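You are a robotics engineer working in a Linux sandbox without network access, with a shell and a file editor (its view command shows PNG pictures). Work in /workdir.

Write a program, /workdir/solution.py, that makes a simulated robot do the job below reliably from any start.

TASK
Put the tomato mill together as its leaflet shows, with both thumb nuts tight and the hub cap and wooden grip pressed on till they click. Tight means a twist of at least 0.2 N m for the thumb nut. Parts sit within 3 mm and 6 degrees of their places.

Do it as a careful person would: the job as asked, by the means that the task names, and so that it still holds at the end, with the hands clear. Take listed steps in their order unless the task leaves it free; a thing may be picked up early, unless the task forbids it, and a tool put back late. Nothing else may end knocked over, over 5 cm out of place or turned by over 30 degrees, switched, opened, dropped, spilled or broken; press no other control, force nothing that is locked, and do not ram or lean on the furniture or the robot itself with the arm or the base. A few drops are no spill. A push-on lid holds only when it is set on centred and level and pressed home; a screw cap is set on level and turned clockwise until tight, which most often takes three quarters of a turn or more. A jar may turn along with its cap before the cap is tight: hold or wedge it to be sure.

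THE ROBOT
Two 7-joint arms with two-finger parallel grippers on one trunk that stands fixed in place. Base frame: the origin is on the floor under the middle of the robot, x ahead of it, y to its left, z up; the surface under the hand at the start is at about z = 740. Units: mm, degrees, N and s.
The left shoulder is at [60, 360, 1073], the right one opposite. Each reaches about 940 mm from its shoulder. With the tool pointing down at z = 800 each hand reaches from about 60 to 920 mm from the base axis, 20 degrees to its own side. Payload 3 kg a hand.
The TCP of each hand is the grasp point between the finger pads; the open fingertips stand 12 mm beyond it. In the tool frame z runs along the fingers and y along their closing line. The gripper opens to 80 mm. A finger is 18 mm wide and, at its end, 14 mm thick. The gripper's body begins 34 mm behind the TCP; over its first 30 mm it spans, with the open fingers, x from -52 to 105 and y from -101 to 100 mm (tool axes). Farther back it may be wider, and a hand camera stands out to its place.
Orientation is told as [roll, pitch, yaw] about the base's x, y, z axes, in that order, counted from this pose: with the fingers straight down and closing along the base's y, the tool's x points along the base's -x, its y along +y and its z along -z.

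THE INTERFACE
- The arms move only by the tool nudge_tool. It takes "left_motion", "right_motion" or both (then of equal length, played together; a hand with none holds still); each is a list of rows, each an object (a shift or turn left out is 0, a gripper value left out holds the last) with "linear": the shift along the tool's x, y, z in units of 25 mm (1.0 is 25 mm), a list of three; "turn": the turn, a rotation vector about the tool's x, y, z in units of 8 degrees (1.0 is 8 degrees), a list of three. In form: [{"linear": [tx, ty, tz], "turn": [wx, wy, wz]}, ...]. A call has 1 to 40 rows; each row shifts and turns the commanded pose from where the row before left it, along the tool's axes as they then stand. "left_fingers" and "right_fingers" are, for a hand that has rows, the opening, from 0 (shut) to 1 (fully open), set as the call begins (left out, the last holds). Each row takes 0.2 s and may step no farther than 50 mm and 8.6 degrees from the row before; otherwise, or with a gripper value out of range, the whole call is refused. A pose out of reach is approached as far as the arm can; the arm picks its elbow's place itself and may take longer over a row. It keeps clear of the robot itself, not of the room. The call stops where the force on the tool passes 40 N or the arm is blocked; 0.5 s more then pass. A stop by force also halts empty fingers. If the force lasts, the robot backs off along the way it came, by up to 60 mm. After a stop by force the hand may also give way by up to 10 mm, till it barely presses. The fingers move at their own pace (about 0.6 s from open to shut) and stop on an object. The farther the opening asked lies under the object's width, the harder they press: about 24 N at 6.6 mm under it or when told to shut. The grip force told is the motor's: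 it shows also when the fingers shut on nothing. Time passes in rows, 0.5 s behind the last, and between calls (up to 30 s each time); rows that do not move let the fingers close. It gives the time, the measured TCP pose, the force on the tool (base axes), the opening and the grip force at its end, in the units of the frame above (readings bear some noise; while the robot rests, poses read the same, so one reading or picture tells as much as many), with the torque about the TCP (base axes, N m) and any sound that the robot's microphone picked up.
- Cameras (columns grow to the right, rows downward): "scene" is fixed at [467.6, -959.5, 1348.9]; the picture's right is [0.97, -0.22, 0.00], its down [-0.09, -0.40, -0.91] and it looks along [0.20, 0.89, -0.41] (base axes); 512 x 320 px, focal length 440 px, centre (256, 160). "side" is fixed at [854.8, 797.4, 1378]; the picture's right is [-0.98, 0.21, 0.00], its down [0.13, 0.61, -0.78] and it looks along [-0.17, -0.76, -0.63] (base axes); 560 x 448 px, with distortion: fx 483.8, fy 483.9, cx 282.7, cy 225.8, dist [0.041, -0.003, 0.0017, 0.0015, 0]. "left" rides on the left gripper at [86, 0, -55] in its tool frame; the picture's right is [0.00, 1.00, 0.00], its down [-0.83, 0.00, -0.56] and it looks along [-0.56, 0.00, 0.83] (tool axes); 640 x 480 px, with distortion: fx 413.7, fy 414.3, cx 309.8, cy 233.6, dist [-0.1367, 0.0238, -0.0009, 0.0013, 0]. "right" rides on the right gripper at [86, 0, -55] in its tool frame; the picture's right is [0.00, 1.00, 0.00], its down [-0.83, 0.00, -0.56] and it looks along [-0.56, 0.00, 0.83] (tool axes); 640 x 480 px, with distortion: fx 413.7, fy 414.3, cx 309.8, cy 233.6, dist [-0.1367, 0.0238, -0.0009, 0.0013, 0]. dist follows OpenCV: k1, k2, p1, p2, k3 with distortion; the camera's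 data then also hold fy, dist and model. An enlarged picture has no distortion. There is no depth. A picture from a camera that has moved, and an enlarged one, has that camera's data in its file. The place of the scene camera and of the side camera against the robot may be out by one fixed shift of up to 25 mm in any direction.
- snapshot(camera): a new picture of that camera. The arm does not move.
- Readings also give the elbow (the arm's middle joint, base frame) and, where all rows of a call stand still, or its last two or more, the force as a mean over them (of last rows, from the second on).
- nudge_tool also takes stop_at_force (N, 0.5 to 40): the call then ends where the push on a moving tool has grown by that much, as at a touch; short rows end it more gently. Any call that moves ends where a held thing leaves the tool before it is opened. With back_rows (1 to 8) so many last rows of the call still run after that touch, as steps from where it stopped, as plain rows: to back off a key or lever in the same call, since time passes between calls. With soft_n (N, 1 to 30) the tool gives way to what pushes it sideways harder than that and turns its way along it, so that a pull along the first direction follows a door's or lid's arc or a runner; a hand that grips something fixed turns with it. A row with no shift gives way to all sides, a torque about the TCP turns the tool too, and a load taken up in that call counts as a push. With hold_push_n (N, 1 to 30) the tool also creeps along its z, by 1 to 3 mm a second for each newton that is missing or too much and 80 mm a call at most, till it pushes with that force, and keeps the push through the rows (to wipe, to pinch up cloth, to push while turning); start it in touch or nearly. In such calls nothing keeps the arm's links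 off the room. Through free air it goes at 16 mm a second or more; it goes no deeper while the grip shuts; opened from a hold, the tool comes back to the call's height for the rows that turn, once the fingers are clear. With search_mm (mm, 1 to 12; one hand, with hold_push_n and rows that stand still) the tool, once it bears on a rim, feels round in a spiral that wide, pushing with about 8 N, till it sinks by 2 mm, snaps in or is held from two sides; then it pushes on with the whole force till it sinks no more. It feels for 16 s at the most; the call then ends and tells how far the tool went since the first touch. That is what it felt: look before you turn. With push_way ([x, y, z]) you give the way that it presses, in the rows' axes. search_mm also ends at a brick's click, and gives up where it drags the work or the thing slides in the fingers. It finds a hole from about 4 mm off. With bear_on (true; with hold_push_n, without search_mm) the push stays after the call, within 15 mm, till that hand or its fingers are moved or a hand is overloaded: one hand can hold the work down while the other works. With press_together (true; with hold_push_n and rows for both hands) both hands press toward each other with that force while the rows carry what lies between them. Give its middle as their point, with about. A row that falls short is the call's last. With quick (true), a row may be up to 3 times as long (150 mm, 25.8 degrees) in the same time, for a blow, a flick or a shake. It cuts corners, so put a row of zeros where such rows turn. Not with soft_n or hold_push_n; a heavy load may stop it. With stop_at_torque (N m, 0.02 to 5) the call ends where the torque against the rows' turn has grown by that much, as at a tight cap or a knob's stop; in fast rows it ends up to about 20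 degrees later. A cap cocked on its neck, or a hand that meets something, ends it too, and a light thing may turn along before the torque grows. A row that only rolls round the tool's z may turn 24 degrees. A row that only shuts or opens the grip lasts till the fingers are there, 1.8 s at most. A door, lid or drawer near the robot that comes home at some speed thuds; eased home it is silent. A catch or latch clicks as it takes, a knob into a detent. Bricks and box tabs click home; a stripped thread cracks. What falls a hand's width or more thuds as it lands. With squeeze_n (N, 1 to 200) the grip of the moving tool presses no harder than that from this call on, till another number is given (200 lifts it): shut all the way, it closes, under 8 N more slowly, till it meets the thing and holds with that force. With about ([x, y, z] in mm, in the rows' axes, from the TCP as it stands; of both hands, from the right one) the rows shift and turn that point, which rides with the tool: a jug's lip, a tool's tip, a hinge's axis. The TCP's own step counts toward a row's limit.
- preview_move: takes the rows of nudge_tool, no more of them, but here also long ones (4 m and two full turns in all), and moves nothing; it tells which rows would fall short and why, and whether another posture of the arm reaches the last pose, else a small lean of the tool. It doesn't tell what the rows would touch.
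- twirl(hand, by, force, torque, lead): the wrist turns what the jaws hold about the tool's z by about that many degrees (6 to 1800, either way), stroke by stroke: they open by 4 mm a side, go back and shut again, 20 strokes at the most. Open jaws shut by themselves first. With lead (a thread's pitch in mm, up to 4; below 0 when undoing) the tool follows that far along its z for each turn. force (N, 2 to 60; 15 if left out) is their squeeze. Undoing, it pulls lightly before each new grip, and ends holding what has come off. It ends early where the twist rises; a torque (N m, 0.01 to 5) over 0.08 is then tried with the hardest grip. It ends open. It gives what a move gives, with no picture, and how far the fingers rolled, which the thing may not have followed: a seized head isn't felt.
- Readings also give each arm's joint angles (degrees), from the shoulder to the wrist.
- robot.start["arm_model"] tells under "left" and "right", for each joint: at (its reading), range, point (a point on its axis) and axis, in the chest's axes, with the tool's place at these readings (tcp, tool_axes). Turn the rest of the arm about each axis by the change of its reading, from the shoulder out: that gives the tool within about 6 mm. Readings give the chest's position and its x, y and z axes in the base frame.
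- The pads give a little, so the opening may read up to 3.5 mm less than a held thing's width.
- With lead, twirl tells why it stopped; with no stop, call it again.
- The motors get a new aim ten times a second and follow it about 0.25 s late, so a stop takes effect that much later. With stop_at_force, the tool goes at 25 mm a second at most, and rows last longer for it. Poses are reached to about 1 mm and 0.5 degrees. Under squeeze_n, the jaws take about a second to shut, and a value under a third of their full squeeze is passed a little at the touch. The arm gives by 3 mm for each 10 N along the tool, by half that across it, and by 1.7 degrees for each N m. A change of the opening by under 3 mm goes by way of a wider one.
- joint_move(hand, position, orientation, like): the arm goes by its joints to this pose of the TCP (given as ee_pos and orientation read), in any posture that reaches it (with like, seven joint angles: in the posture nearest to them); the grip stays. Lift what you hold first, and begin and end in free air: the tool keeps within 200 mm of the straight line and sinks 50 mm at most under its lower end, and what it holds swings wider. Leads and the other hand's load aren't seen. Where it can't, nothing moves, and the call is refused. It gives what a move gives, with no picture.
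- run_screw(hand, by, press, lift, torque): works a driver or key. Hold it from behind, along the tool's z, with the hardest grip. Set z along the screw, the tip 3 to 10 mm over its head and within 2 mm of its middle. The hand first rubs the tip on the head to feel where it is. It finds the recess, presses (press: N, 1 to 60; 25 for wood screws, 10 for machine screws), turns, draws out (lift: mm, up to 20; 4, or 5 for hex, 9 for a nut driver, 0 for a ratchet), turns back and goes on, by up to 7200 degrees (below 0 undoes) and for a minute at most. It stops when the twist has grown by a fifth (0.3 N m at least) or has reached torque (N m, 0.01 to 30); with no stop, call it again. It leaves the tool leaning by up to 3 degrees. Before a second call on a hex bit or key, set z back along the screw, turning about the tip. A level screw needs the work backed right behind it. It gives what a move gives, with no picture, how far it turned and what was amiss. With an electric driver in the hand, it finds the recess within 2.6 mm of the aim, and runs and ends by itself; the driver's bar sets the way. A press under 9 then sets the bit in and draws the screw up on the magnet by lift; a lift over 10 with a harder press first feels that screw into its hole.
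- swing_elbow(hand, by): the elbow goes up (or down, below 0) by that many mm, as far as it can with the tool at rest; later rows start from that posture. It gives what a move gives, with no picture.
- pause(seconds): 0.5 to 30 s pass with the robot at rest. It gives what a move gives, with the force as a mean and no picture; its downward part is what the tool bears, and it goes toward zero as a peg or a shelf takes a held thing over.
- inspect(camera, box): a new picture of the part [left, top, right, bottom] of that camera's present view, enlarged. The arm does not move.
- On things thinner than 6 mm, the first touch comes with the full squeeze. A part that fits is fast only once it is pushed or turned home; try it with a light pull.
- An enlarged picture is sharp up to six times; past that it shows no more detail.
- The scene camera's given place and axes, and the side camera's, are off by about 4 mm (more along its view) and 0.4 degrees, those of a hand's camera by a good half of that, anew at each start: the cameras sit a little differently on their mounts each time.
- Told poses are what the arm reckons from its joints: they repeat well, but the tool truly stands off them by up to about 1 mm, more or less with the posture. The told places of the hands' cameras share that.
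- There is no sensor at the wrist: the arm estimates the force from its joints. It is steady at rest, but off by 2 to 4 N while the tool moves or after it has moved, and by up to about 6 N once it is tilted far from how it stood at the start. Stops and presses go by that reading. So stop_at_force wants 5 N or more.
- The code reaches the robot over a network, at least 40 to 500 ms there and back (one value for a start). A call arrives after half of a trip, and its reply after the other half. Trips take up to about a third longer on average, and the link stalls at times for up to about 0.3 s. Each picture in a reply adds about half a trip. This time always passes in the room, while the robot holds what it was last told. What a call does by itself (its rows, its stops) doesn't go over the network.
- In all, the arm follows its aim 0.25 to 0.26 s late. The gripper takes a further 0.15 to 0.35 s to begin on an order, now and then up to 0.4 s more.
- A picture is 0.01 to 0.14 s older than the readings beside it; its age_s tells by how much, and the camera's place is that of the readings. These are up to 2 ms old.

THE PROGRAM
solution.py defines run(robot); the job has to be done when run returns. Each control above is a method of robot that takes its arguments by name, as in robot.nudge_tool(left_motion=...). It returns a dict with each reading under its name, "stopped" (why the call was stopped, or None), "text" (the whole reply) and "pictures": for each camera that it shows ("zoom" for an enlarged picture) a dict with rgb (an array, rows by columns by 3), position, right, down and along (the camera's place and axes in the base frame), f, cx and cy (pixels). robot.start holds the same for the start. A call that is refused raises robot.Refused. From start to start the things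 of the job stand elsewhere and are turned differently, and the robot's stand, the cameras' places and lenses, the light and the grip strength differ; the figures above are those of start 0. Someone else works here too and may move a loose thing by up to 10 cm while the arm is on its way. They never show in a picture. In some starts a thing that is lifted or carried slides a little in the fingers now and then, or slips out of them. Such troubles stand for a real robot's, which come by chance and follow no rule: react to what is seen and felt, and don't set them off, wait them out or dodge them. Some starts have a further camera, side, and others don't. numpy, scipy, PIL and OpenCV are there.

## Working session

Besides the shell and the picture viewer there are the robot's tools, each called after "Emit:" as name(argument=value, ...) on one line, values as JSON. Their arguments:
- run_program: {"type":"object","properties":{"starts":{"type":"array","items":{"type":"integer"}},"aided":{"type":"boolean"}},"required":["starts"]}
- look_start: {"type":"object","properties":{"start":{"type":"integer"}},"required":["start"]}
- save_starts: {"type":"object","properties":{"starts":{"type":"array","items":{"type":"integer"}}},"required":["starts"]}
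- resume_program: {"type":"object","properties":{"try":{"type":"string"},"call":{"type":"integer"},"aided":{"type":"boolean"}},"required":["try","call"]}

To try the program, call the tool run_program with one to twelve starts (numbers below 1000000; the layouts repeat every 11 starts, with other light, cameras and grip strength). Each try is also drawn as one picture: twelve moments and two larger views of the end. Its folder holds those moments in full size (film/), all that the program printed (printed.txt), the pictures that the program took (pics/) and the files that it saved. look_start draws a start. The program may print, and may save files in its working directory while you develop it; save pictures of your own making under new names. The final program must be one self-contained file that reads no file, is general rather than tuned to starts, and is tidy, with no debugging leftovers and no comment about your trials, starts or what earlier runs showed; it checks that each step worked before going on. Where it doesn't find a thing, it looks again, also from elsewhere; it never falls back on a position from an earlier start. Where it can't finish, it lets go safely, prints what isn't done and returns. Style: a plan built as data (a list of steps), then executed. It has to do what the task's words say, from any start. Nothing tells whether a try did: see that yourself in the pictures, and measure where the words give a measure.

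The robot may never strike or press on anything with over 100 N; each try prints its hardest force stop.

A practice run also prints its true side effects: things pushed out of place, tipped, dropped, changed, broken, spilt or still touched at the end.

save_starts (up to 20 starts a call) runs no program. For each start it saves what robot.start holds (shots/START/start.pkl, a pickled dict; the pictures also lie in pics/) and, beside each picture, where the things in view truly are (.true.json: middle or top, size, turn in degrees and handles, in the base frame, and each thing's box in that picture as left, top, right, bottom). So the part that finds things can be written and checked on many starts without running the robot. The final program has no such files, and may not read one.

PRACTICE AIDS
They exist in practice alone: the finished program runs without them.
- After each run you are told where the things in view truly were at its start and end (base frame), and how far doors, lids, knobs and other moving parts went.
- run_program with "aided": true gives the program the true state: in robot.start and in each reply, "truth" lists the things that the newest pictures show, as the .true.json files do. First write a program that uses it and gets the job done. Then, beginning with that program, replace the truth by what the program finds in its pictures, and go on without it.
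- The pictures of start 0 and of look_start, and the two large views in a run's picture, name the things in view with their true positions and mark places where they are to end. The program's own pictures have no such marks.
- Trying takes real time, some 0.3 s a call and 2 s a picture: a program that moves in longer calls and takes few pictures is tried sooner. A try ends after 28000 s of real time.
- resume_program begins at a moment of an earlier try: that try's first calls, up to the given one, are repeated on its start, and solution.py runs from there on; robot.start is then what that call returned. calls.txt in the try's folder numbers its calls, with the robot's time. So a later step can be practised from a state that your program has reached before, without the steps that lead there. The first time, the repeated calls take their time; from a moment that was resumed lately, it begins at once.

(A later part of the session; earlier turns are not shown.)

```bash
cd /workdir && cat src/g_bench.py src/h_planning.py
```

```text
# ---------------------------------------------------------------- what is known of the table

AREA = (480, -400), (990, 520)      # the part of the table that the hands may get to
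NOTHING = np.zeros((0, 3))


def patches_within(mask, region, least):
    """The connected patches of the mask that have at least so many cells within the region."""
    patches, count = ndimage.label(mask)
    return mask & (np.bincount(patches[region], minlength=count + 1)[patches] >= least)


class Bench:
    """The parts, the bare table top and whatever else lies on it."""

    def __init__(self):
        self.parts = [Part(kind) for kind in KINDS for _ in range(2 if kind in ("nut", "sleeve") else 1)]
        self.stand = self.parts[0]
        self.stand.fitted = True
        self.mill = pose(turn=(0, 0, -90))      # the stand's last known pose, its x to the robot's right
        self.slide = np.zeros(3)                # how far it is still to be slid
        self.clutter, self.inland = NOTHING, None

    def known(self, but=()):
        return [part for part in self.parts if part.pose is not None and part not in but
                and not (part.fitted and self.stand.pose is None)]

    def loose(self, but=()):
        return [part for part in self.known(but) if not part.fitted]

    def missing(self):
        return [part for part in self.parts if part.pose is None]

    def fitted(self, kind):
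        return next(part for part in self.parts if part.fitted and part.kind == kind)

    def bodies(self, but=()):
        return [(part.shape, part.pose) for part in self.known(but)]

    def mill_bodies(self):
        return self.bodies(self.loose())

    def relief(self, but=(), extra=NOTHING):
        return Relief(np.vstack([self.clutter, extra] + [part.points() for part in self.known(but)]))

    def foreseen(self, part):
        """The bulk of the mill as it will stand when this part's turn comes."""
        T = nudged(self.mill, self.slide)
        bowl = [] if part.kind in ("cup", "bowl") else [apply(raised(T, 78), SHAPES["bowl"].cloud)]
        return np.vstack([self.stand.points(T)] + bowl)

    def put(self, part, T):
        """Note a part's pose; what is fitted to the stand goes along with it."""
        if part is self.stand:
            T = max(part.alike(T), key=lambda U: U[:3, 0] @ self.mill[:3, 0])
            for other in self.parts[1:]:
                if other.fitted:
                    other.pose = T @ inverse(self.mill) @ other.pose
            self.mill = T
        part.pose = T

    def refit(self, part, views, T=None):
        """Fit a part that lies still, or the mill as a whole, near a pose."""
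        T = part.pose if T is None else T
        level = abs(T[2, 2]) > 0.999
        spread = (3, 3, 0.4, *[0.05 if level else 1.5] * 2, 5 if part.period or not level else 0)
        riders = [other for other in self.parts if part.fitted and other.fitted and other is not part]
        bodies = [(part.shape, T)] + [(other.shape, T @ inverse(self.mill) @ other.pose) for other in riders]
        result = fit(bodies, views, spread, self.bodies([part] + riders))
        if level:
            result = result._replace(pose=nudged(T, (result.pose - T)[:3, 3] * (1, 1, 0),
                                                 turn_of(result.pose @ inverse(T)) * Z))
        return result

    def recheck(self, views):
        """See whether things are still where they were; returns those that are gone."""
        gone = []
        for part in self.loose() + [self.stand] * (self.stand.pose is not None):
            if any(view.within(view.project(part.middle()), 25) for view in views):
                result = self.refit(part, views)
                if result.shown > 0.45 and result.quality < 0.3:
                    gone.append(part)
                elif result.shown > 0.3 and result.good and flat((result.pose - part.pose)[:3, 3]) > 3:
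                    self.put(part, result.pose)
        for part in gone:
            part.pose = None
        return gone

    def search(self, views):
        """Look for the missing parts: first standing as they should, then lying any other way."""
        sweeps = {cell: Sweep(views, *AREA, cell) for cell in (1.5, 3)}
        for upright in (True, False):
            for part in self.missing():
                sweep, rests = sweeps[3 if part.shape.radius > 70 else 1.5], part.rest_poses()
                guesses = [guess for rest, period in (rests[:1] if upright else rests)
                           for guess in sweep.guesses(part.shape, rest, period, self.bodies(), 3 if part.shape.radius > 70 else 6)]
                results = [(self.refit(part, views, T), score) for score, T in guesses]
                results = [(result.quality + 0.3 * score, result) for result, score in results
                           if result.quality > (0.42 if upright else 0.4) and result.shown > 0.3 and score > 0.5]
                if results:
                    T = max(results, key=lambda pair: pair[0])[1].pose
                    if part.kind == "bowl":     # only its faint ears tell how it is turned
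                        turns = [self.refit(part, views, nudged(T, turn=(0, 0, angle))) for angle in range(0, 180, 7)]
                        T = max(turns, key=lambda result: result.quality).pose
                    self.put(part, T)

    def read_table(self, views):
        """Map the bare table top, and take what is neither table nor part for something to keep off."""
        sweep = Sweep(views, *AREA, 3)
        plain, odd = np.zeros((2, *sweep.shape))
        for view, spots, shown in sweep.warps(9):
            unexplained = np.ones(view.free.shape, np.uint8)
            for part in self.known():
                outline = view.project(part.points(), keep=True)
                cv2.fillConvexPoly(unexplained, cv2.convexHull(np.round(outline).astype(np.int32)), 0)
            shown = shown * cv2.remap(cv2.erode(unexplained, None, iterations=5), spots, None, cv2.INTER_NEAREST)
            colours = view.sample(spots)
            level = np.log((colours.mean(-1) + 6) / (view.grey.mean() + 6))
            rough = cv2.morphologyEx(level, cv2.MORPH_GRADIENT, np.ones((3, 3), np.uint8))
            bare = (view.tone(colours, "steel") > 0.4) & (level > -0.7) & (level < 0.45) & (rough < 0.25)
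            plain, odd = plain + shown * bare, odd + shown * ~bare
        places = sweep.places(np.moveaxis(np.indices(sweep.shape), 0, -1))
        points = np.vstack([part.points() for part in self.known()])[:, :2]
        among = Relief.inland(points)[Relief.cells(places)] > 0
        table = patches_within(ndimage.binary_opening(plain > odd, iterations=2), among, 30)
        around = np.array(list(itertools.product(*zip(points.min(0) - (70, 160), points.max(0) + (25, 10)))))
        self.inland = np.minimum(Relief.inland(places[table]), Relief.inland(around))
        things = ndimage.binary_opening((odd >= plain) & (odd > 0), np.ones((3, 3)))
        things = ndimage.binary_closing(patches_within(things, self.inland[Relief.cells(places)] > 25, 100), iterations=3)
        heights = np.where(ndimage.binary_erosion(things, iterations=3), 27, 12)       # a rim may be mere shadow
        self.clutter = np.c_[places[things], TABLE + heights[things]]


# ---------------------------------------------------------------- choosing ways, grasps and places

HIGH = TABLE + 215      # an empty hand travels at least this high
# others are the loose parts in the way; room is the space that a plan needs, as points.
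Hold = namedtuple("Hold", "cost hand grasp start tool others")
Spot = namedtuple("Spot", "cost tool settled others room")
NOWHERE = Spot(np.inf, None, None, set(), NOTHING)


def route(hand, goal, relief):
    """Poses that lead to a point over the goal: high for an empty hand, as low as is clear for a loaded one."""
    body = hand_points(hand.width)[::2]
    if hand.held:
        body = np.vstack([body, hand.held.points(hand.grasp)])
    pace, berth, margin, floor = (25, 14, 14, TABLE) if hand.held else (42, 24, 25, HIGH)
    straight = [hand.aim] + hand.line(hand.aim, goal, 5, 2)
    aside = np.cross(unit((goal - hand.aim)[:3, 3] * (1, 1, 0)), Z)
    best = np.inf, None
    for detour in (0, 50, -50, 100, -100) if hand.held else (0,):
        via = [nudged(straight[len(straight) // 2], detour * aside)] if detour else []
        ends = [raised(T, TABLE - T[2, 3]) for T in [hand.aim] + via + [goal]]
        poses = ends[:1] + sum((hand.line(a, b, pace) for a, b in zip(ends, ends[1:])), [])
        heights = np.array([max(TABLE + margin - relief.gap(apply(T, body), berth), floor) for T in poses])
        heights[-1] = max(heights[-1], goal[2, 3])
        heights = ndimage.maximum_filter1d(heights, 3)
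        heights = np.minimum(np.maximum.accumulate(heights), np.maximum.accumulate(heights[::-1])[::-1])
        if not hand.held:
            heights = np.maximum(heights, np.linspace(hand.aim[2, 3], goal[2, 3], len(poses)))
        poses = [raised(T, height - TABLE) for T, height in zip(poses, heights)]
        cost = (heights - TABLE).sum() + 2 * abs(detour) + 1e4 * sum(np.isinf(hand.strain(T)) for T in poses[1:-1])
        best = min(best, (cost, poses), key=lambda pair: pair[0])
    return best[1]


def backed(tool):
    """The pose from which the fingers slide onto a part."""
    return tool @ pose((0, 0, -18))


def awkwardness(hand, tool, width, relief):
    """How hard it is for the hand to take hold, or let go, in this pose; infinite where it can't."""
    lean = 180 - tilt_of(tool)
    cost = 0.4 * lean + hand.strain(tool) if lean < 72 else np.inf
    for T in (tool, backed(tool))[:1 + (lean > 10)]:
        if cost < np.inf:
            cost += relief.crowding(T, width + SPARE) / (1 + (lean > 10))
    return cost


class Room:
    """What stands round a part, now or later on.

    With clearing, loose parts count as things that may be moved first.
    """
    TOLL = 130      # the cost of moving one

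    def __init__(self, bench, part, clearing=False, later=False):
        extra = bench.foreseen(part) if later else NOTHING
        self.part, self.relief = part, bench.relief([part], extra)
        self.loose = {other: Relief(other.points()) for other in bench.loose([part]) if clearing}
        self.fixed = bench.relief([part, *self.loose], extra) if clearing else self.relief

    def hindrance(self, hand, tool):
        """How hard it is to take hold in this pose, and the loose parts that have to go first."""
        cost = awkwardness(hand, tool, self.part.width, self.relief)
        if cost < np.inf or not self.loose:
            return cost, set()
        cost = awkwardness(hand, tool, self.part.width, self.fixed) + 20
        return cost, {other for other, relief in self.loose.items()
                      if cost < np.inf and flat(other.middle() - tool[:3, 3]) < 170 + other.shape.radius
                      and awkwardness(hand, tool, self.part.width, relief) == np.inf}

    def holds(self, hand, T, fitting=False):
        """The ways for the hand to pick the part up from the pose T, the easiest first."""
        part, found = self.part, []
        for U in [T] + [part.turned_over(T)] * part.flips:
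            for grasp in part.grasps:
                tool = U @ grasp.pose
                if tool[2, 2] < -0.69 and abs(tool[2, 1]) < 0.14 + abs(grasp.pose[2, 1]) and (grasp.fits or not fitting):
                    cost, others = self.hindrance(hand, tool)
                    if cost < np.inf:
                        cost += grasp.cost + 0.03 * abs(hand.yaw(tool) - hand.yaw(hand.aim))
                        found.append(Hold(cost, hand, grasp.pose, U, tool, others))
        return sorted(found, key=lambda hold: hold.cost + self.TOLL * len(hold.others))


def tipped(up, towards_up, most):
    """The rotation that turns the direction up onto towards_up, by at most so many degrees."""
    angle = np.degrees(np.arccos(np.clip(up @ towards_up, -1, 1)))
    return pose(turn=unit(np.cross(up, towards_up) + 1e-7 * Y) * min(angle, most))


def set_downs(part, grasp, rank):
    """Tool poses over the origin that stand a part, held so, on the table in its rest of that rank.

    Each comes with the pose that the part then settles in. It may be let go leaning a little.
    """
    up = grasp[:3, :3] @ part.rests[rank]
    if part.period == 0 and abs(part.rests[rank][2]) < 0.5:
        up = unit(-Z + grasp[2, 2] * grasp[:3, 2] + 1e-6 * X)
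    elif part.flips:
        up = up * -np.sign(up[2])
    for lean in (0, 6, 11, 16):
        tool = tipped(apply(tipped(up, -Z, lean), up), Z, 180)
        tool = raised(tool, TABLE - part.shape.bottom(tool @ grasp))
        if apply(tool, hand_points(part.width + SPARE))[:, 2].min() > TABLE + 1 and tool[2, 2] < -0.35:
            settled = tipped(tool[:3, :3] @ up, Z, 180)
            return [(tool, part.resting(nudged(tool @ grasp, turn=turn_of(settled))))]
    return []


class Places:
    """The spots of the table where a part may be left: for the left hand, or if need be anywhere."""

    def __init__(self, bench, room, left, reserved, anywhere):
        self.room, self.part, self.left, self.inland, self.anywhere = room, room.part, left, bench.inland, anywhere
        self.later, tall = Room(bench, self.part, bool(room.loose), later=True), self.part.shape.high[2]
        heights = room.fixed.widened(4) - TABLE
        taken = Relief(reserved[reserved[:, 2] < TABLE + tall + 12] * (1, 1, 0) + (TABLE + 1) * Z).widened(10) - TABLE
        far = [Relief.CELL * cv2.distanceTransform((np.maximum(heights, taken) < level).astype(np.uint8), cv2.DIST_L2, 3)
               for level in (0.5, 45)]
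        self.space = np.minimum(far[0] * (0.65 if tall > 45 else 1), far[1] * 0.6)
        spots = Relief.LOW + Relief.CELL * (np.argwhere((self.inland > 25)[::5, ::5]) * 5 + 0.5)
        reach = np.linalg.norm(spots - left.shoulder[:2], axis=1)
        self.spots = spots[(reach < 785) | anywhere]
        self.remote = Room.TOLL * (reach[(reach < 785) | anywhere] >= 785)

    def options(self, hold, rank):
        """Set-downs on which the part finds room, the likeliest first: cost, tool and part poses, parts in the way."""
        options, loose = [], list(self.room.loose)
        for tool, settled in set_downs(self.part, inverse(hold.grasp), rank):
            for angle in range(0, 360, 20):
                turn = pose(turn=(0, 0, angle + yaw_of(hold.tool) - yaw_of(tool)))
                footprint = self.part.points(turn @ settled)[::len(self.part.shape.cloud) // 80 + 1, :2]
                cells = Relief.cells(self.spots[:, None] + footprint)
                space, inland = self.space[cells].min(1), self.inland[cells].min(1)
                met = np.array([self.room.loose[other].widened(14)[cells].max(1) > TABLE for other in loose], bool)
                met = met.reshape(len(loose), len(self.spots))
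                costs = (0.12 * np.linalg.norm(self.spots - hold.tool[:2, 3], axis=1) + 0.15 * abs(wrap(angle))
                         + 2.5 * np.maximum(32 - space, 0) + 0.8 * np.maximum(60 - inland, 0) + self.remote)
                options += [(costs[i], pose((*self.spots[i], 0)) @ turn, tool, settled,
                             hold.others | {other for other, hit in zip(loose, met[:, i]) if hit})
                            for i in np.flatnonzero((space > 4) & (inland > 18))]
        return sorted(options, key=lambda option: option[0] + Room.TOLL * len(option[-1]))

    def best(self, hold, rank):
        """The best spot for the part, held so, to lie in its rest of that rank."""
        hand, best, tried = hold.hand, NOWHERE, 0
        for cost, move, tool, settled, others in self.options(hold, rank):
            if cost + Room.TOLL * len(others) >= best.cost or tried > 60:
                break
            tool, settled = move @ tool, move @ settled
            more, crowd = self.room.hindrance(hand, tool)
            cost, others = cost + more + 0.1 * abs(hand.yaw(tool) - hand.yaw(hold.tool)), others | crowd
            if cost + Room.TOLL * len(others) < best.cost:
                tried += 1
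                again = self.later.holds(self.left, settled, fitting=rank == 0)[:1]
                if again or self.anywhere and flat(settled[:3, 3] - self.left.shoulder) > 780:
                    others = others.union(*[next_hold.others for next_hold in again])
                    cost += Room.TOLL * len(others) + (again[0].cost if again else 30)
                    hands = [apply(T, hand_points(self.part.width + SPARE))
                             for U in [hold.tool, tool] + [next_hold.tool for next_hold in again] for T in (U, backed(U))]
                    spot = Spot(cost, tool, settled, others, np.vstack(hands + [self.part.points(settled)]))
                    best = min(best, spot, key=lambda spot: spot.cost)
        return best


def lookout(hand, other, targets, bodies, relief):
    """A pose from which the hand's camera sees the targets, across the other hand's line of sight.

    Each target is a set of points with the bodies, besides the given ones, that may hide them.
    """
    focus = np.mean([points.mean(0) for points, _ in targets], 0)
    across = heading(focus - apply(other.tool, CAMERA[:3, 3]))
    crowd = cKDTree(apply(other.tool, hand_points(other.width)))
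    options = []
    for azimuth, dip, distance in itertools.product(range(15, 100, 12), (16, 27, 38), (270, 350)):
        way = towards(azimuth) * np.cos(np.radians(dip)) - Z * np.sin(np.radians(dip))
        tool = tool_pose((0, 0, 0), azimuth, np.cross(towards(azimuth), Z) * (56 - dip))
        eye = focus - distance * way
        tool = nudged(tool, eye - apply(tool, CAMERA[:3, 3]))
        body = apply(tool, hand_points(80)[::3])
        if hand.strain(tool) < 15 and relief.gap(body, 24) > 20 and crowd.query(body, distance_upper_bound=60)[0].min() > 55:
            shown = min(in_sight(points, eye, bodies + more).mean() for points, more in targets)
            options.append(((0.05 + shown) * abs(np.sin(np.radians(azimuth - across))) / np.sqrt(distance), tool))
    return max(options, key=lambda option: option[0], default=(0, None))[1]
```

```bash
cd /workdir && sed -n 1,270p src/i_job.py
```

```text
# ---------------------------------------------------------------- the job

# A part goes on its guide, at a place in the guide's frame. It first meets the mill entry mm above that
# place and is let go drop mm above it. Where it catches, it is rubbed round and twisted by so many degrees.
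Step = namedtuple("Step", "action kind guide at entry drop twist", defaults=(None, None, 0, 0, 0))
PLAN = [
    Step("draw_near", "stand"),
    Step("set_in", "cup", "stand", (0, 0, 18), 4),
    Step("set_in", "bowl", "stand", (0, 0, 78), 53, twist=0.6),
    Step("set_in", "sieve", "bowl", (0, 0, 3), 20),
    Step("set_in", "spindle", "sieve", (0, 0, 3), 28),
    Step("set_in", "sleeve", "stand", (POST, 0, 128), 48),
    Step("set_in", "sleeve", "stand", (-POST, 0, 128), 48),
    Step("set_in", "spring", "spindle", (0, 0, 24), 78, drop=9),
    Step("set_in", "bridge", "stand", (0, 0, 150), 36, twist=0.6),
    Step("screw_on", "nut", "stand", (POST, 0, 162), 14, drop=7),
    Step("screw_on", "nut", "stand", (-POST, 0, 162), 14, drop=7),
    Step("set_in", "crank", "spindle", (0, 0, 81.5), 21, twist=7),
    Step("press_on", "cap", "spindle", (0, 0, 94), 8),
    Step("press_on", "grip", "crank", (CRANK, 0, 12), 16),
]
TRIES = 6           # for each step
TIGHT = 0.3         # N m
# Where the hands look from: over the near half of the table, and then down on its far half.
SURVEYS = [[(side, tool_pose((640, y, 1040), 0, (0, 8, 0))) for side, y in ((0, 300), (0, 130), (1, -20), (1, -190))],
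           [(side, tool_pose((x, y, 1030), yaw, (0, -30, 0)))
            for side, x, y, yaw in ((0, 810, 340, -175), (0, 790, 130, -180), (1, 760, 0, 190), (1, 790, -200, 180))]]


class Job:
    def __init__(self, robot):
        readings = dict(robot.start)
        self.hands = self.left, self.right = [Hand(robot, name, readings) for name in ("left", "right")]
        self.bench, self.refused = Bench(), robot.Refused
        self.placed = {}        # the part that each step has put on the mill

    # ------------------------------------------------------------ moving and looking

    def other(self, hand):
        return self.right if hand is self.left else self.left

    def travel(self, hand, goal, opening=None):
        """Bring the hand over the goal."""
        options = {} if opening is None else {hand.name + "_fingers": min(opening / 80, 1.0)}
        poses = route(hand, goal, self.bench.relief([hand.held]))
        if options and hand.aim[2, 3] < poses[0][2, 3] - 20:
            hand.move(poses[:1])
        hand.move(poses, 25 if hand.held else 45, **options)

    def park(self, hand):
        if np.linalg.norm((hand.aim - hand.home)[:3, 3]) > 30:
            self.travel(hand, hand.home, 80)

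    def look(self, hand, points=None):
        view = hand.look(points)
        view.blockers = self.other(hand).bodies()
        return view

    def survey(self):
        """Look the table over from above; look again from elsewhere while a part is missing."""
        views = []
        for stops in SURVEYS:
            for side, goal in stops:
                hand = self.hands[side]
                self.park(self.other(hand))
                self.travel(hand, goal, 80)
                views.append(self.look(hand))
            for hand in self.hands:
                if hand.grey is None:
                    self.calibrate(hand, [view for view in views if view.hand == hand.name])
            self.bench.recheck(views)
            self.bench.search(views)
            if not self.bench.missing():
                break
        if self.bench.inland is None and self.bench.stand.pose is not None:
            self.bench.read_table(views[:4])

    def calibrate(self, hand, views):
        hand.grey = np.mean([table_grey(view) for view in views], 0)
        mount, found = find_mount(views)
        hand.mount = mount if found > 0.65 else CAMERA
        for view in views:
            view.grey = hand.grey
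            view.mount_at(hand.mount)

    def look_round(self, hand):
        gone = self.bench.recheck([self.look(hand)])
        if gone:
            raise Trouble("the " + " and the ".join(part.kind for part in gone) + " can't be seen where last found")

    def look_close(self, hand, part):
        result = self.bench.refit(part, [self.look(hand, part.points())])
        if not result.good:
            part.pose = None
            raise Trouble(f"the {part.kind} can't be seen where last found")
        self.bench.put(part, result.pose)

    def see_held(self, hand, view):
        """Find how the part sits in the fingers; it may have slid down in them."""
        part = hand.held
        sag = 1.5 if part.width < 6 else 0.6
        spread = (1, sag * 0.6, 3, sag, 2.5, 1.5 if part.period else 0)
        results = [(fit([(part.shape, raised(hand.tool @ hand.grasp, -slid))], [view], spread, self.bench.bodies([part]),
                        (4, 1.5, 1), hand.tool), slid) for slid in (0, 5, 10)]
        result = max(results, key=lambda pair: pair[0].quality - 0.006 * pair[1])[0]
        if result.good:
            hand.grasp = inverse(hand.tool) @ result.pose
        return result.good

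    # ------------------------------------------------------------ picking up and putting down

    def pick(self, part, hold):
        hand, part.pose = hold.hand, hold.start
        self.park(self.other(hand))
        self.travel(hand, raised(backed(hold.tool), 27), part.width + SPARE)
        self.look_round(hand)
        hand.move([raised(backed(part.pose @ hold.grasp), 27)])
        self.look_close(hand, part)
        tool = part.pose @ hold.grasp
        hand.move([raised(backed(tool), 27), raised(backed(tool), 8)], 12)
        hand.feel(backed(tool), 9, 5) or hand.feel(tool, 9, 5)
        if np.linalg.norm((hand.aim - tool)[:3, 3]) > 2.5:
            hand.move([backed(hand.aim)], 10)
            raise Trouble(f"the fingers met something on their way to the {part.kind}")
        hand.fingers(0)
        if abs(hand.width - part.width) > 3:
            closed = hand.width
            hand.fingers(part.width + SPARE)
            hand.move([backed(hand.aim)], 10)
            raise Trouble(f"the fingers closed to {closed} mm on the {part.kind}")
        hand.held, hand.grasp = part, inverse(hold.grasp)
        hand.move([raised(hand.aim, 14)], 7)
        self.see_held(hand, self.look(hand, part.points(hand.tool @ hand.grasp)))

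    def let_go(self, hand):
        """Open the fingers and draw them back; the part is taken to stay where it is."""
        part, hand.held = hand.held, None
        part.pose = hand.tool @ hand.grasp
        hand.fingers(part.width + SPARE)
        hand.move([backed(hand.aim), raised(backed(hand.aim), 27)], 10)

    def free_spot(self, hand):
        """A spot for the held part, where it stands the right way up if that can be done."""
        part = hand.held
        places = Places(self.bench, Room(self.bench, part), self.left, NOTHING, True)
        hold = Hold(0, hand, inverse(hand.grasp), None, hand.aim, set())
        for rank in range(len(part.rests)):
            if (spot := places.best(hold, rank)).cost < np.inf:
                return spot
        raise Trouble(f"there is no free spot for the {part.kind}")

    def set_down(self, hand, spot):
        part = hand.held
        tool = raised(spot.tool, TABLE - part.shape.bottom(spot.tool @ hand.grasp))
        self.travel(hand, raised(tool, 12))
        hand.move([raised(tool, 12)], 20)
        if not hand.feel(raised(tool, -6)):
            raise Trouble(f"the {part.kind} didn't meet the table")
        hand.feel(raised(hand.aim, 0.5), 20)
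        self.let_go(hand)
        part.pose = spot.settled

    def gets_there(self, hand, tool):
        easy = hand.strain(tool) == 0 and tilt_of(tool) > 150
        return easy or hand.can_follow([raised(hand.aim, max(HIGH - hand.aim[2, 3], 0)),
                                        raised(backed(tool), HIGH - tool[2, 3]), backed(tool), tool])

    def plan_shift(self, part, reserved, anywhere):
        """A hold by which the part can be taken to a spot, and that spot: as near upright as may be."""
        for rank, clearing in itertools.product(range(len(part.rests)), (False, True)):
            room = Room(self.bench, part, clearing)
            places, plans = Places(self.bench, room, self.left, reserved, anywhere), []
            holds = sorted((hold for hand in self.hands for hold in room.holds(hand, part.pose)),
                           key=lambda hold: hold.cost + Room.TOLL * len(hold.others))
            holds = (hold for hold in holds
                     if set_downs(part, inverse(hold.grasp), rank) and self.gets_there(hold.hand, hold.tool))
            for tried, hold in enumerate(itertools.islice(holds, 8)):
                spot = places.best(hold, rank)
                plans += [(hold, spot)] * int(spot.cost < np.inf)
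                if plans and tried >= 2:
                    break
            if plans:
                return min(plans, key=lambda plan: plan[0].cost + plan[1].cost)
        raise Trouble(f"neither hand can get at the {part.kind}")

    def shift(self, part, reserved=NOTHING, depth=0):
        """Take a part to a free spot outside the reserved space, first clearing what is in the way."""
        for _ in range(3):
            hold, spot = self.plan_shift(part, reserved, depth > 0)
            if not spot.others:
                self.pick(part, hold)
                return self.set_down(hold.hand, spot)
            if depth < 3:
                for other in sorted(spot.others, key=lambda other: -other.shape.high[2]):
                    self.shift(other, np.vstack([reserved, spot.room]), depth + 1)
        raise Trouble(f"the way to the {part.kind} can't be cleared")

    # ------------------------------------------------------------ putting a part on the mill

    def seat(self, step):
        return self.bench.fitted(step.guide).pose @ pose(step.at)

    def plan_fit(self, part, step):
        """The easiest way for the left hand to take the part to its seat: cost, hold and the seat's turn."""
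        hand, room, seat = self.left, Room(self.bench, part), self.seat(step)
        best, costs = (np.inf, None, None), {}
        for hold in room.holds(hand, part.pose, fitting=True) if part.upright() else []:
            for angle in range(0, 360, part.period or 15):
                tool = raised(seat @ pose(turn=(0, 0, angle)) @ hold.grasp, step.drop)
                key = tuple(np.round(tool[:3], 1).ravel())
                if key not in costs:
                    costs[key] = (room.hindrance(hand, tool)[0] + hand.strain(raised(tool, step.entry + 14))
                                  + 0.3 * abs(wrap(yaw_of(tool) + 40)))
                cost = (hold.cost + costs[key] + 0.08 * abs(hand.yaw(tool) - hand.yaw(hold.tool))
                        + 0.02 * flat((hold.tool - seat)[:3, 3]))
                best = min(best, (cost, hold, angle), key=lambda option: option[0])
        return best

    def fetch(self, step):
        """Get a part for this step into the left hand; tells the turn with which it is to sit."""
        for _ in range(5):
            parts = [part for part in self.bench.loose() if part.kind == step.kind]
            if not parts:
                raise Trouble(f"no {step.kind} can be found")
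            cost, hold, angle, part = min(((*self.plan_fit(part, step), part) for part in parts), key=lambda plan: plan[0])
            if cost < np.inf:
                self.pick(part, hold)
                return angle
            self.shift(max(parts, key=lambda part: (part.upright(), -flat(part.middle() - self.left.shoulder))))
        raise Trouble(f"the {step.kind} can't be brought to hand")

    def contact(self, step, part):
        """A test for points that lie near the last stretch of the part's way to its seat."""
        tree = cKDTree(np.vstack([part.points(raised(self.seat(step), height))
                                  for height in np.linspace(step.drop, step.entry, 4)]))
        return lambda points: tree.query(points, distance_upper_bound=22)[0] < 22

    def watch(self, step, part):
        """Send the right hand to where it sees the part and its guide from the side."""
        guide, held = self.bench.fitted(step.guide), (part.shape, self.left.tool @ self.left.grasp)
        spots = guide.points()[self.contact(step, part)(guide.points())]
        spots = spots[spots[:, 2] > spots[:, 2].max() - 25]
        targets = [(spots[::len(spots) // 40 + 1], [held]),
                   (part.points(held[1])[::len(part.shape.cloud) // 40 + 1], [(guide.shape, guide.pose)])]
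        bodies = self.bench.bodies(self.bench.loose() + [guide]) + self.left.bodies()
        tool = lookout(self.right, self.left, targets, bodies, self.bench.relief([part]))
        if tool is not None:
            self.travel(self.right, tool, 80)
            self.right.move([tool])
        return [self.left] + [self.right] * (tool is not None)

    def views_of(self, step, part, T, watchers):
        """Close views of the part at about T and of its guide, each shifted so that the guide lies as believed."""
        guide, near = self.bench.fitted(step.guide), self.contact(step, part)
        points = np.vstack([part.points(T), guide.points()[near(guide.points())]])
        points = np.vstack([points + 12 * way for way in (X, -X, Y, -Y, Z, -2 * Z)])
        views = [self.look(hand, points) for hand in watchers]
        if self.left.held:
            self.see_held(self.left, views[0])
            T = self.left.tool @ self.left.grasp
        cover, kept = [(part.shape, T)], []
        for view in views:
            mill = sorted(self.bench.mill_bodies(), key=lambda body: body[0] is not guide.shape)
            whole = fit(mill, [view], (2.5, 2.5, 0.3 if view is views[0] else 2, 0, 0, 0.4), cover, (7, 2.5, 1.2))
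            if whole.edges < 0.3 and view is views[0]:
                raise Trouble("the mill can't be seen where last found")
            if view is views[0]:
                move = whole.pose @ inverse(guide.pose)
```

```bash
cd /workdir && sed -n 271,500p src/i_job.py
```

```text
                self.bench.put(self.bench.stand, raised(move @ self.bench.mill, TABLE - (move @ self.bench.mill)[2, 3]))
                mill = sorted(self.bench.mill_bodies(), key=lambda body: body[0] is not guide.shape)
                if guide is not self.bench.stand:
                    own = fit(mill[:1], [view], (1, 1, 0.3, 0, 0, 5 if guide.period else 0), cover + mill[1:], (4, 1.5, 1))
                    guide.pose = own.pose if own.good else guide.pose
            else:
                view.shift(guide.pose @ inverse(whole.pose))
            close = fit([(guide.shape, guide.pose)], [view], (1, 1, 0.7, 0, 0, 0.3), cover + mill[1:], (2.5, 1, 0.7),
                        near=self.contact(step, part))
            if close.edges > 0.35:
                view.shift(guide.pose @ inverse(close.pose))
            if whole.edges >= 0.3:
                kept.append(view)
        return kept, T

    def gap(self, part, T, goal):
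        """How far the part in the pose T stands above the goal at most, and how far beside it."""
        off = part.points(T) - part.points(goal)
        beside = np.linalg.norm(off[:, :2], axis=1).max() if part.period else flat((T - goal)[:3, 3])
        return off[:, 2].max(), beside

    def line_up(self, step, watchers):
        """Measure the held part against its guide, so that the grasp tells the tool's pose for the seat."""
        hand, part = self.left, self.left.held
        views, T = self.views_of(step, part, hand.tool @ hand.grasp, watchers)
        small = part.shape.radius < 30
        spread = (1.5, 1.5, 2, 0.4 if small else 1, 1.2, 1 if part.period else 0)
        result = fit([(part.shape, T)], views, spread, self.bench.mill_bodies(), (3, 1.2, 0.8), hand.tool)
        return inverse(hand.tool) @ (result.pose if result.good else T)

    def lower(self, step, goal):
        """Lower the tool to the goal, rubbing the part free where it catches; tells how far it is short."""
        hand, rubs, last = self.left, 0, np.inf
        while True:
            hand.feel(raised(goal, -2.5 if step.kind != "spring" else 0))
            short = hand.tool[2, 3] - goal[2, 3]
            rubs, last = rubs + 1 if last - short < 2 else 0, short
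            if short < 1.8 or rubs > 1 or "snap" in hand.heard:
                return short
            middle, radius = raised(goal, short - 2.5), 1.5 + 0.6 * rubs
            hand.follow([nudged(middle, radius * towards(angle), Z * step.twist * np.sin(np.radians(2 * angle)))
                         for angle in range(0, 360, 24)] + [middle] * 2)

    def bring_on(self, step):
        """Carry the step's part over its seat and lower it there; the left hand still holds it."""
        hand, turn = self.left, pose(turn=(0, 0, self.fetch(step)))
        part, hover = hand.held, step.entry - step.drop + 7
        goal = lambda: raised(self.seat(step) @ turn, step.drop)
        over = raised(goal(), hover + 6) @ inverse(hand.grasp)
        self.travel(hand, over)
        hand.move([over], 12)
        watchers, hand.heard = self.watch(step, part), ""
        for attempt in range(5):
            grasp = self.line_up(step, watchers)
            above, beside = self.gap(part, hand.tool @ grasp, goal())
            if above < (4 if step.action == "press_on" else 2) and beside < 2.7:
                return watchers
            if attempt < 4:
                tool = goal() @ inverse(grasp)
                height = min(hand.tool[2, 3] - tool[2, 3] + 3, hover) if attempt < 3 else hover
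                if attempt:
                    hand.feel(raised(hand.aim, max(tool[2, 3] + height - hand.aim[2, 3], 1)), 12)
                    hand.aim = hand.tool
                hand.move([raised(tool, height)], 4)
                if attempt == 0:
                    hand.move([raised(tool, height - 3)], 2)
                self.lower(step, tool)
        raise Trouble(f"the {part.kind} doesn't go home")

    def confirm(self, step, part, watchers):
        """See that the part, let go, sits in its place, and note it as fitted."""
        seat = self.seat(step)
        seat = min(part.alike(seat)[:360 // (part.period or 15)], key=lambda T: np.linalg.norm((T - part.pose)[:3, :3]))
        views, _ = self.views_of(step, part, seat, watchers)
        spread = (1.5, 1.5, 2, 1.5, 1.5, 4 if part.period else 0)
        heights = [0] + list(np.arange(5, step.entry + 5, 5))
        results = [(fit([(part.shape, raised(seat, height))], views, spread, self.bench.mill_bodies(), (3.5, 1.2, 0.8)), height)
                   for height in heights]
        result = max(results, key=lambda pair: pair[0].quality + 0.08 * (pair[1] == 0))[0]
        above, beside = self.gap(part, result.pose, seat)
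        if result.quality < 0.25 or above > 2.8 or beside > 3.5:
            part.pose = result.pose if result.good else None
            raise Trouble(f"the {part.kind} isn't seen sitting in its place")
        turn = turn_of(result.pose @ inverse(seat))[2] if part.period else 0
        part.pose = nudged(self.seat(step), (result.pose - seat)[:3, 3] * (1, 1, 0), turn * Z)
        part.fitted, self.placed[step] = True, part
        self.park(self.right)

    # ------------------------------------------------------------ the steps

    def plan_drag(self):
        """How to slide the stand, by its ring, till the left hand can work upright over both posts.

        Tells the tool's pose, the shift, the space that is swept and the loose parts that lie in it.
        """
        hand, stand, relief = self.left, self.bench.stand, self.bench.relief()
        posts = apply(stand.pose, [(POST, 0, 0), (-POST, 0, 0)]) - hand.shoulder
        if max(flat(post) for post in posts) < 784:
            return None, np.zeros(3), stand.points(), []
        options = []
        for angle in heading(-posts.mean(0)) + np.arange(-48, 49, 12):
            way = towards(angle)
            far = next(far for far in range(5, 302) if far > 300 or max(flat(post + far * way) for post in posts) < 774)
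            swept = np.vstack([stand.points() + way * share * far for share in np.linspace(0, 1, 6)])
            tree = cKDTree(swept[:, :2])
            others = [part for part in self.bench.loose() if tree.query(part.points()[:, :2])[0].min() < 9]
            if tree.query(self.bench.clutter[:, :2])[0].min(initial=np.inf) > 9:
                for flip in (90, -90):
                    tool = tool_pose(stand.pose[:3, 3] + 45.1 * way + 31 * Z, angle + flip)
                    cost = awkwardness(hand, raised(tool, 5), stand.width, relief) + far
                    options.append((cost + sum(50 + part.shape.radius for part in others), tool, far * way, swept, others))
        best = min(options, key=lambda option: option[0], default=[np.inf])
        if best[0] == np.inf:
            raise Trouble("the stand can't be slid nearer")
        return best[1:]

    def walled_in(self, part):
        """Whether the growing mill will keep the hands from a part that they can get at now."""
        if flat(part.middle() - self.bench.mill[:3, 3] - self.bench.slide) > 110 + 1.1 * part.shape.radius:
            return False
        rooms = (Room(self.bench, part, True, later) for later in (False, True))
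        now, later = (min((hold.cost for hand in self.hands for hold in room.holds(hand, part.pose)), default=1e3)
                      for room in rooms)
        return later > now + 40

    def draw_near(self, step):
        for _ in range(8):
            tool, self.bench.slide, swept, others = self.plan_drag()
            others += [part for part in self.bench.loose() if not others and self.walled_in(part)]
            if others:
                self.shift(others[0], swept, 1)
            elif tool is not None:
                self.drag(inverse(self.bench.stand.pose) @ tool, self.bench.slide)
            else:
                return
        raise Trouble("the stand doesn't come near enough")

    def drag(self, grasp, way):
        hand, stand = self.left, self.bench.stand
        self.park(self.right)
        self.travel(hand, raised(stand.pose @ grasp, 60), 22)
        self.look_round(hand)
        hand.move([raised(stand.pose @ grasp, 60)])
        self.look_close(hand, stand)
        tool = stand.pose @ grasp
        hand.move([raised(tool, 60), raised(tool, 10)], 15)
        hand.feel(raised(tool, -6))
        if abs(hand.tool[2, 3] - tool[2, 3]) < 3:
            hand.feel(raised(hand.aim, 0.8), 20)
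            hand.fingers(0)
            if 2 < hand.width < 7:
                hand.feel(nudged(hand.aim, way), 25, 4)
            hand.fingers(22)
        self.bench.put(stand, nudged(stand.pose, (hand.tool - tool)[:3, 3] * (1, 1, 0)))
        hand.move([raised(hand.aim, 60)], 15)
        self.travel(hand, hand.aim)
        views = [self.look(hand)]
        turns = [self.bench.refit(stand, views, nudged(stand.pose, turn=angle * Z)) for angle in (0, -4, 4)]
        result = max(turns, key=lambda result: result.quality)
        if not result.good:
            stand.pose = None
            raise Trouble("the stand can't be seen where it was slid to")
        self.bench.put(stand, result.pose)

    def set_in(self, step):
        watchers, part = self.bring_on(step), self.left.held
        self.let_go(self.left)
        self.confirm(step, part, watchers)

    def press_on(self, step):
        hand = self.left
        watchers, part = self.bring_on(step), hand.held
        for force in (12, 20, 30):
            if "snap" not in hand.heard:
                hand.feel(raised(hand.aim, -12), force, 1.5)
        if "snap" not in hand.heard:
            raise Trouble(f"the {part.kind} doesn't click")
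        self.let_go(hand)
        self.confirm(step, part, watchers)

    def screw_on(self, step):
        hand = self.left
        self.bring_on(step)
        part, hand.held = hand.held, None
        part.pose = hand.tool @ hand.grasp
        hand.fingers(part.width + 8)
        self.park(self.right)
        hand.move([tool_pose(part.pose[:3, 3] + 15 * Z, yaw_of(hand.aim))], 3)
        for _ in range(5):
            reply = hand.call("twirl", hand=hand.name, by=1800, force=15, torque=TIGHT, lead=1.25)
            hand.aim = hand.tool
            if reply["stopped"]:
                break
        hand.move([raised(hand.aim, 45)], 10)
        self.confirm(step, part, [hand])

    # ------------------------------------------------------------ carrying the plan out

    def clear_hands(self):
        if not self.right.held:
            self.park(self.right)
        for hand in self.hands:
            if hand.held:
                self.park(self.other(hand))
                self.set_down(hand, self.free_spot(hand))

    def carry_out(self, step):
        for attempt in range(TRIES):
            try:
                if attempt or self.bench.inland is None:
                    self.clear_hands()
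                    self.survey()
                if self.bench.stand.pose is None:
                    raise Trouble("the stand can't be found")
                getattr(self, step.action)(step)
                return True
            except (Trouble, self.refused) as trouble:
                print(f"{step.kind}: {trouble}")
        return False

    def finish(self):
        for hand in self.hands[::-1]:
            self.park(hand)


def run(robot):
    job = Job(robot)
    undone = list(itertools.dropwhile(job.carry_out, PLAN))
    job.finish()
    print("Not done: " + ", ".join(step.kind for step in undone) if undone else "The mill is put together.")
```

```bash
cd /workdir && ls dev runs && grep -l -i twirl runs/*/calls.txt | head -20; grep -h -i "twirl" runs/*/printed.txt | cut -c1-900 | head -10
```

```text
dev:
base0.py
base1.py
build.sh
cache_0.pkl
cache_1.pkl
cache_10.pkl
cache_2.pkl
cache_3.pkl
cache_4.pkl
cache_5.pkl
cache_6.pkl
cache_7.pkl
cache_8.pkl
cache_9.pkl
fing.py
mk.sh
mock.py
mont.py
p1.py
rt.py
t1.py
tools.py
tr.py
v1.py
v10.py
v2.py
v3.py
v4.py
v5.py
v6.py
v7.py
v8.py
v9.py
vt.py
wrap.py

runs:
002_start0
003_start0
004_start0
005_start0
006_start0
007_start0
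008_start0
008_start1
008_start10
008_start13
008_start2
008_start3
008_start4
008_start5
008_start6
008_start7
008_start8
008_start9
009_start0
010_start0
011_start0
012_start0
013_start0
014_start0
015_start0
016_start0
017_start1
017_start4
017_start7
018_start1
018_start2
018_start3
018_start4
018_start5
018_start6
018_start7
018_start8
runs/015_start0/calls.txt
runs/016_start0/calls.txt
runs/018_start2/calls.txt
runs/018_start7/calls.txt
twirl 580 [764.1, 215.5, 932.5] [0.1, 0.1, -0.2] [-3.2, -0.2, 1.5] [0.04, -0.36, 0.04] 0.0 the jaws are shut, and hold nothing []
twirl 583 [764.1, 215.5, 932.5] [0.1, 0.1, -0.2] [-2.9, -0.2, 1.7] [0.05, -0.35, 0.04] 0.0 the jaws are shut, and hold nothing []
twirl 585 [764.1, 215.5, 932.5] [0.1, 0.1, -0.2] [-2.0, 0.4, 1.0] [-0.02, -0.29, 0.06] 0.0 the jaws are shut, and hold nothing []
twirl 588 [764.1, 215.6, 932.5] [0.1, 0.1, -0.2] [-2.4, 0.7, 0.8] [-0.08, -0.35, 0.06] 0.0 the jaws are shut, and hold nothing []
twirl 87 [816.9, 196.9, 921.2] [-0.7, 0.2, 149.6] [-2.1, -0.5, 0.5] [0.03, -0.36, 0.0] 41.6  []
twirl 150 [816.5, 197.4, 918.3] [-0.2, 0.5, 149.2] [-1.3, 1.0, 0.8] [-0.04, -0.29, -0.04] 41.2  []
```

```bash
cd /workdir && ls runs/018*; grep -h twirl runs/018_start2/log.txt | cut -c1-900 | head -3; grep twirl runs/018_start2/calls.txt | head; cat dev/tr.py
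```

```text
runs/018_start1:
calls.txt
film
film.png
fits.pkl
log.txt
pics
printed.txt
solution.py

runs/018_start2:
calls.txt
film
film.png
fits.pkl
log.txt
pics
printed.txt
solution.py

runs/018_start3:
calls.txt
film
film.png
fits.pkl
log.txt
pics
printed.txt
solution.py

runs/018_start4:
calls.txt
film
film.png
fits.pkl
log.txt
pics
printed.txt
solution.py

runs/018_start5:
calls.txt
film
film.png
fits.pkl
log.txt
pics
printed.txt
solution.py

runs/018_start6:
calls.txt
film
film.png
fits.pkl
log.txt
pics
printed.txt
solution.py

runs/018_start7:
calls.txt
film
film.png
fits.pkl
log.txt
pics
printed.txt
solution.py

runs/018_start8:
calls.txt
film
film.png
fits.pkl
log.txt
pics
printed.txt
solution.py
 790.9 #386   twirl 'eft_force: [1.6, -0.6, -0.2]\nleft_mean force: [1.28, -0.65, -0.29]\nleft_torque: [0.22, 0.12, 0.16]\nleft_width: 40.9\nleft_gripper_force: 0.2\nleft_joint angles: [6.8, 59.2, 33.3, 56.0, -29.8, 71.8, -197.1]\nleft_elbow: [359.0, 279.0, 1176.0]\nright_ee_pos: [459.6, -339.7, 1103.7]\nright_orientation: [-0.2, -0.1, -0.2]\nright_force: [-0.8, 0.9, -0.4]\nright_mean force: [-0.77, 0.69, -0.39]\nright_torque: [-0.08, -0.15, -0.09]\nright_width: 79.5\nright_gripper_force: 0.1\nright_joint angles: [-41.9, -36.0, 38.9, 140.4, 22.9, 70.5, -16.6]\nright_elbow: [-4.8, -231.9, 1366.0]\nchest position: [-0.0, 0.2, 1073.0]\nchest axes: [[1.0, 0.0, 0.0], [0.0, 1.0, 0.0], [0.0, 0.0, 1.0]]\nfingers rolled: 1090.0\nstrokes: 7' {'fingers rolled': 1090.0, 'strokes': 7} (770.8,35.9,919.0) 40.9
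 854.4 #387   twirl 'eft_force: [0.3, -0.9, -1.1]\nleft_mean force: [0.21, -0.78, -1.16]\nleft_torque: [0.15, 0.04, 0.41]\nleft_width: 40.9\nleft_gripper_force: 0.0\nleft_joint angles: [7.5, 58.8, 31.4, 56.5, -27.5, 70.9, -188.3]\nleft_elbow: [359.1, 277.0, 1176.0]\nright_ee_pos: [459.6, -339.7, 1103.8]\nright_orientation: [-0.2, -0.1, -0.2]\nright_force: [-0.4, -2.0, -0.4]\nright_mean force: [-0.31, -2.01, -0.22]\nright_torque: [0.13, -0.07, -0.08]\nright_width: 79.5\nright_gripper_force: 0.1\nright_joint angles: [-41.8, -36.0, 38.7, 140.4, 22.8, 70.5, -16.6]\nright_elbow: [-4.9, -232.1, 1366.9]\nchest position: [-0.0, 0.2, 1073.0]\nchest axes: [[1.0, 0.0, 0.0], [0.0, 1.0, 0.0], [0.0, 0.0, 1.0]]\nfingers rolled: 890.0\nstrokes: 6' {'fingers rolled': 890.0, 'strokes': 6} (770.7,36.1,915.3) 40.9
 922.9 #388   twirl '.3]\nleft_force: [1.3, -0.3, -0.5]\nleft_mean force: [1.1, -0.36, -0.63]\nleft_torque: [0.09, 0.14, 0.2]\nleft_width: 40.6\nleft_gripper_force: 0.0\nleft_joint angles: [7.7, 58.6, 31.2, 56.3, -27.4, 71.4, -189.0]\nleft_elbow: [358.1, 276.0, 1177.1]\nright_ee_pos: [459.6, -339.7, 1103.8]\nright_orientation: [-0.2, -0.1, -0.2]\nright_force: [0.9, -1.8, -0.3]\nright_mean force: [0.73, -1.83, -0.27]\nright_torque: [0.2, -0.01, -0.04]\nright_width: 79.5\nright_gripper_force: 0.1\nright_joint angles: [-41.6, -35.9, 38.6, 140.4, 22.7, 70.4, -16.4]\nright_elbow: [-5.0, -232.8, 1367.1]\nchest position: [-0.0, 0.2, 1073.0]\nchest axes: [[1.0, 0.0, 0.0], [0.0, 1.0, 0.0], [0.0, 0.0, 1.0]]\nfingers rolled: 900.0\nstrokes: 6' {'fingers rolled': 900.0, 'strokes': 6} (769.1,35.7,916.7) 40.6
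386 790.9 s twirl
387 854.4 s twirl
388 922.9 s twirl
389 992.4 s twirl
390 1057.7 s twirl
import sys,re
# tr.py run N [pattern] [index list]: N compact lines before each trouble
r,n=sys.argv[1],int(sys.argv[2]); pat=sys.argv[3] if len(sys.argv)>3 else 'TROUBLE|REFUSED'; idx=[int(x) for x in sys.argv[4].split(',')] if len(sys.argv)>4 else None; after=int(sys.argv[5]) if len(sys.argv)>5 else 0
def c(l):
    l=re.sub(r' +',' ',l.strip()); l=re.sub(r'^(\d+)\.\d #\d+',r'\1',l); l=re.sub(r'STOP stopped in row (\d+) \(\w+ hand\): the force on the tool changed.*',r'TOUCH\1',l); l=re.sub(r'; the commanded.*','',l); l=re.sub(r'stopped in row (\d+) \(\w+ hand\): ',r'r\1 ',l)
    l=re.sub(r"\{'\w+_fingers': ([\d.]+)\}",r'f\1',l); l=re.sub(r"\{'stop_at_force': ([\d.]+)\}",r's\1',l); l=l.replace("'",'').replace('-0.0','0').replace('0.0,','0,').replace(',0.0)',',0)')
    return l[:230]
L=[c(l) for l in open(f'/workdir/runs/{r}/log.txt')]
L=[l for i,l in enumerate(L) if not ('see_held' in l and i and 'see_held' in L[i-1] and 'A' not in sys.argv)]
last=-1;k=0
for i,l in enumerate(L):
    if re.search(pat,l):
        if idx is None or k in idx:
            a=max(last+1,i-n)
            if a>last+1: print('  ...')
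            print('\n'.join(L[a:i+1+after])); last=i+after
        k+=1
```

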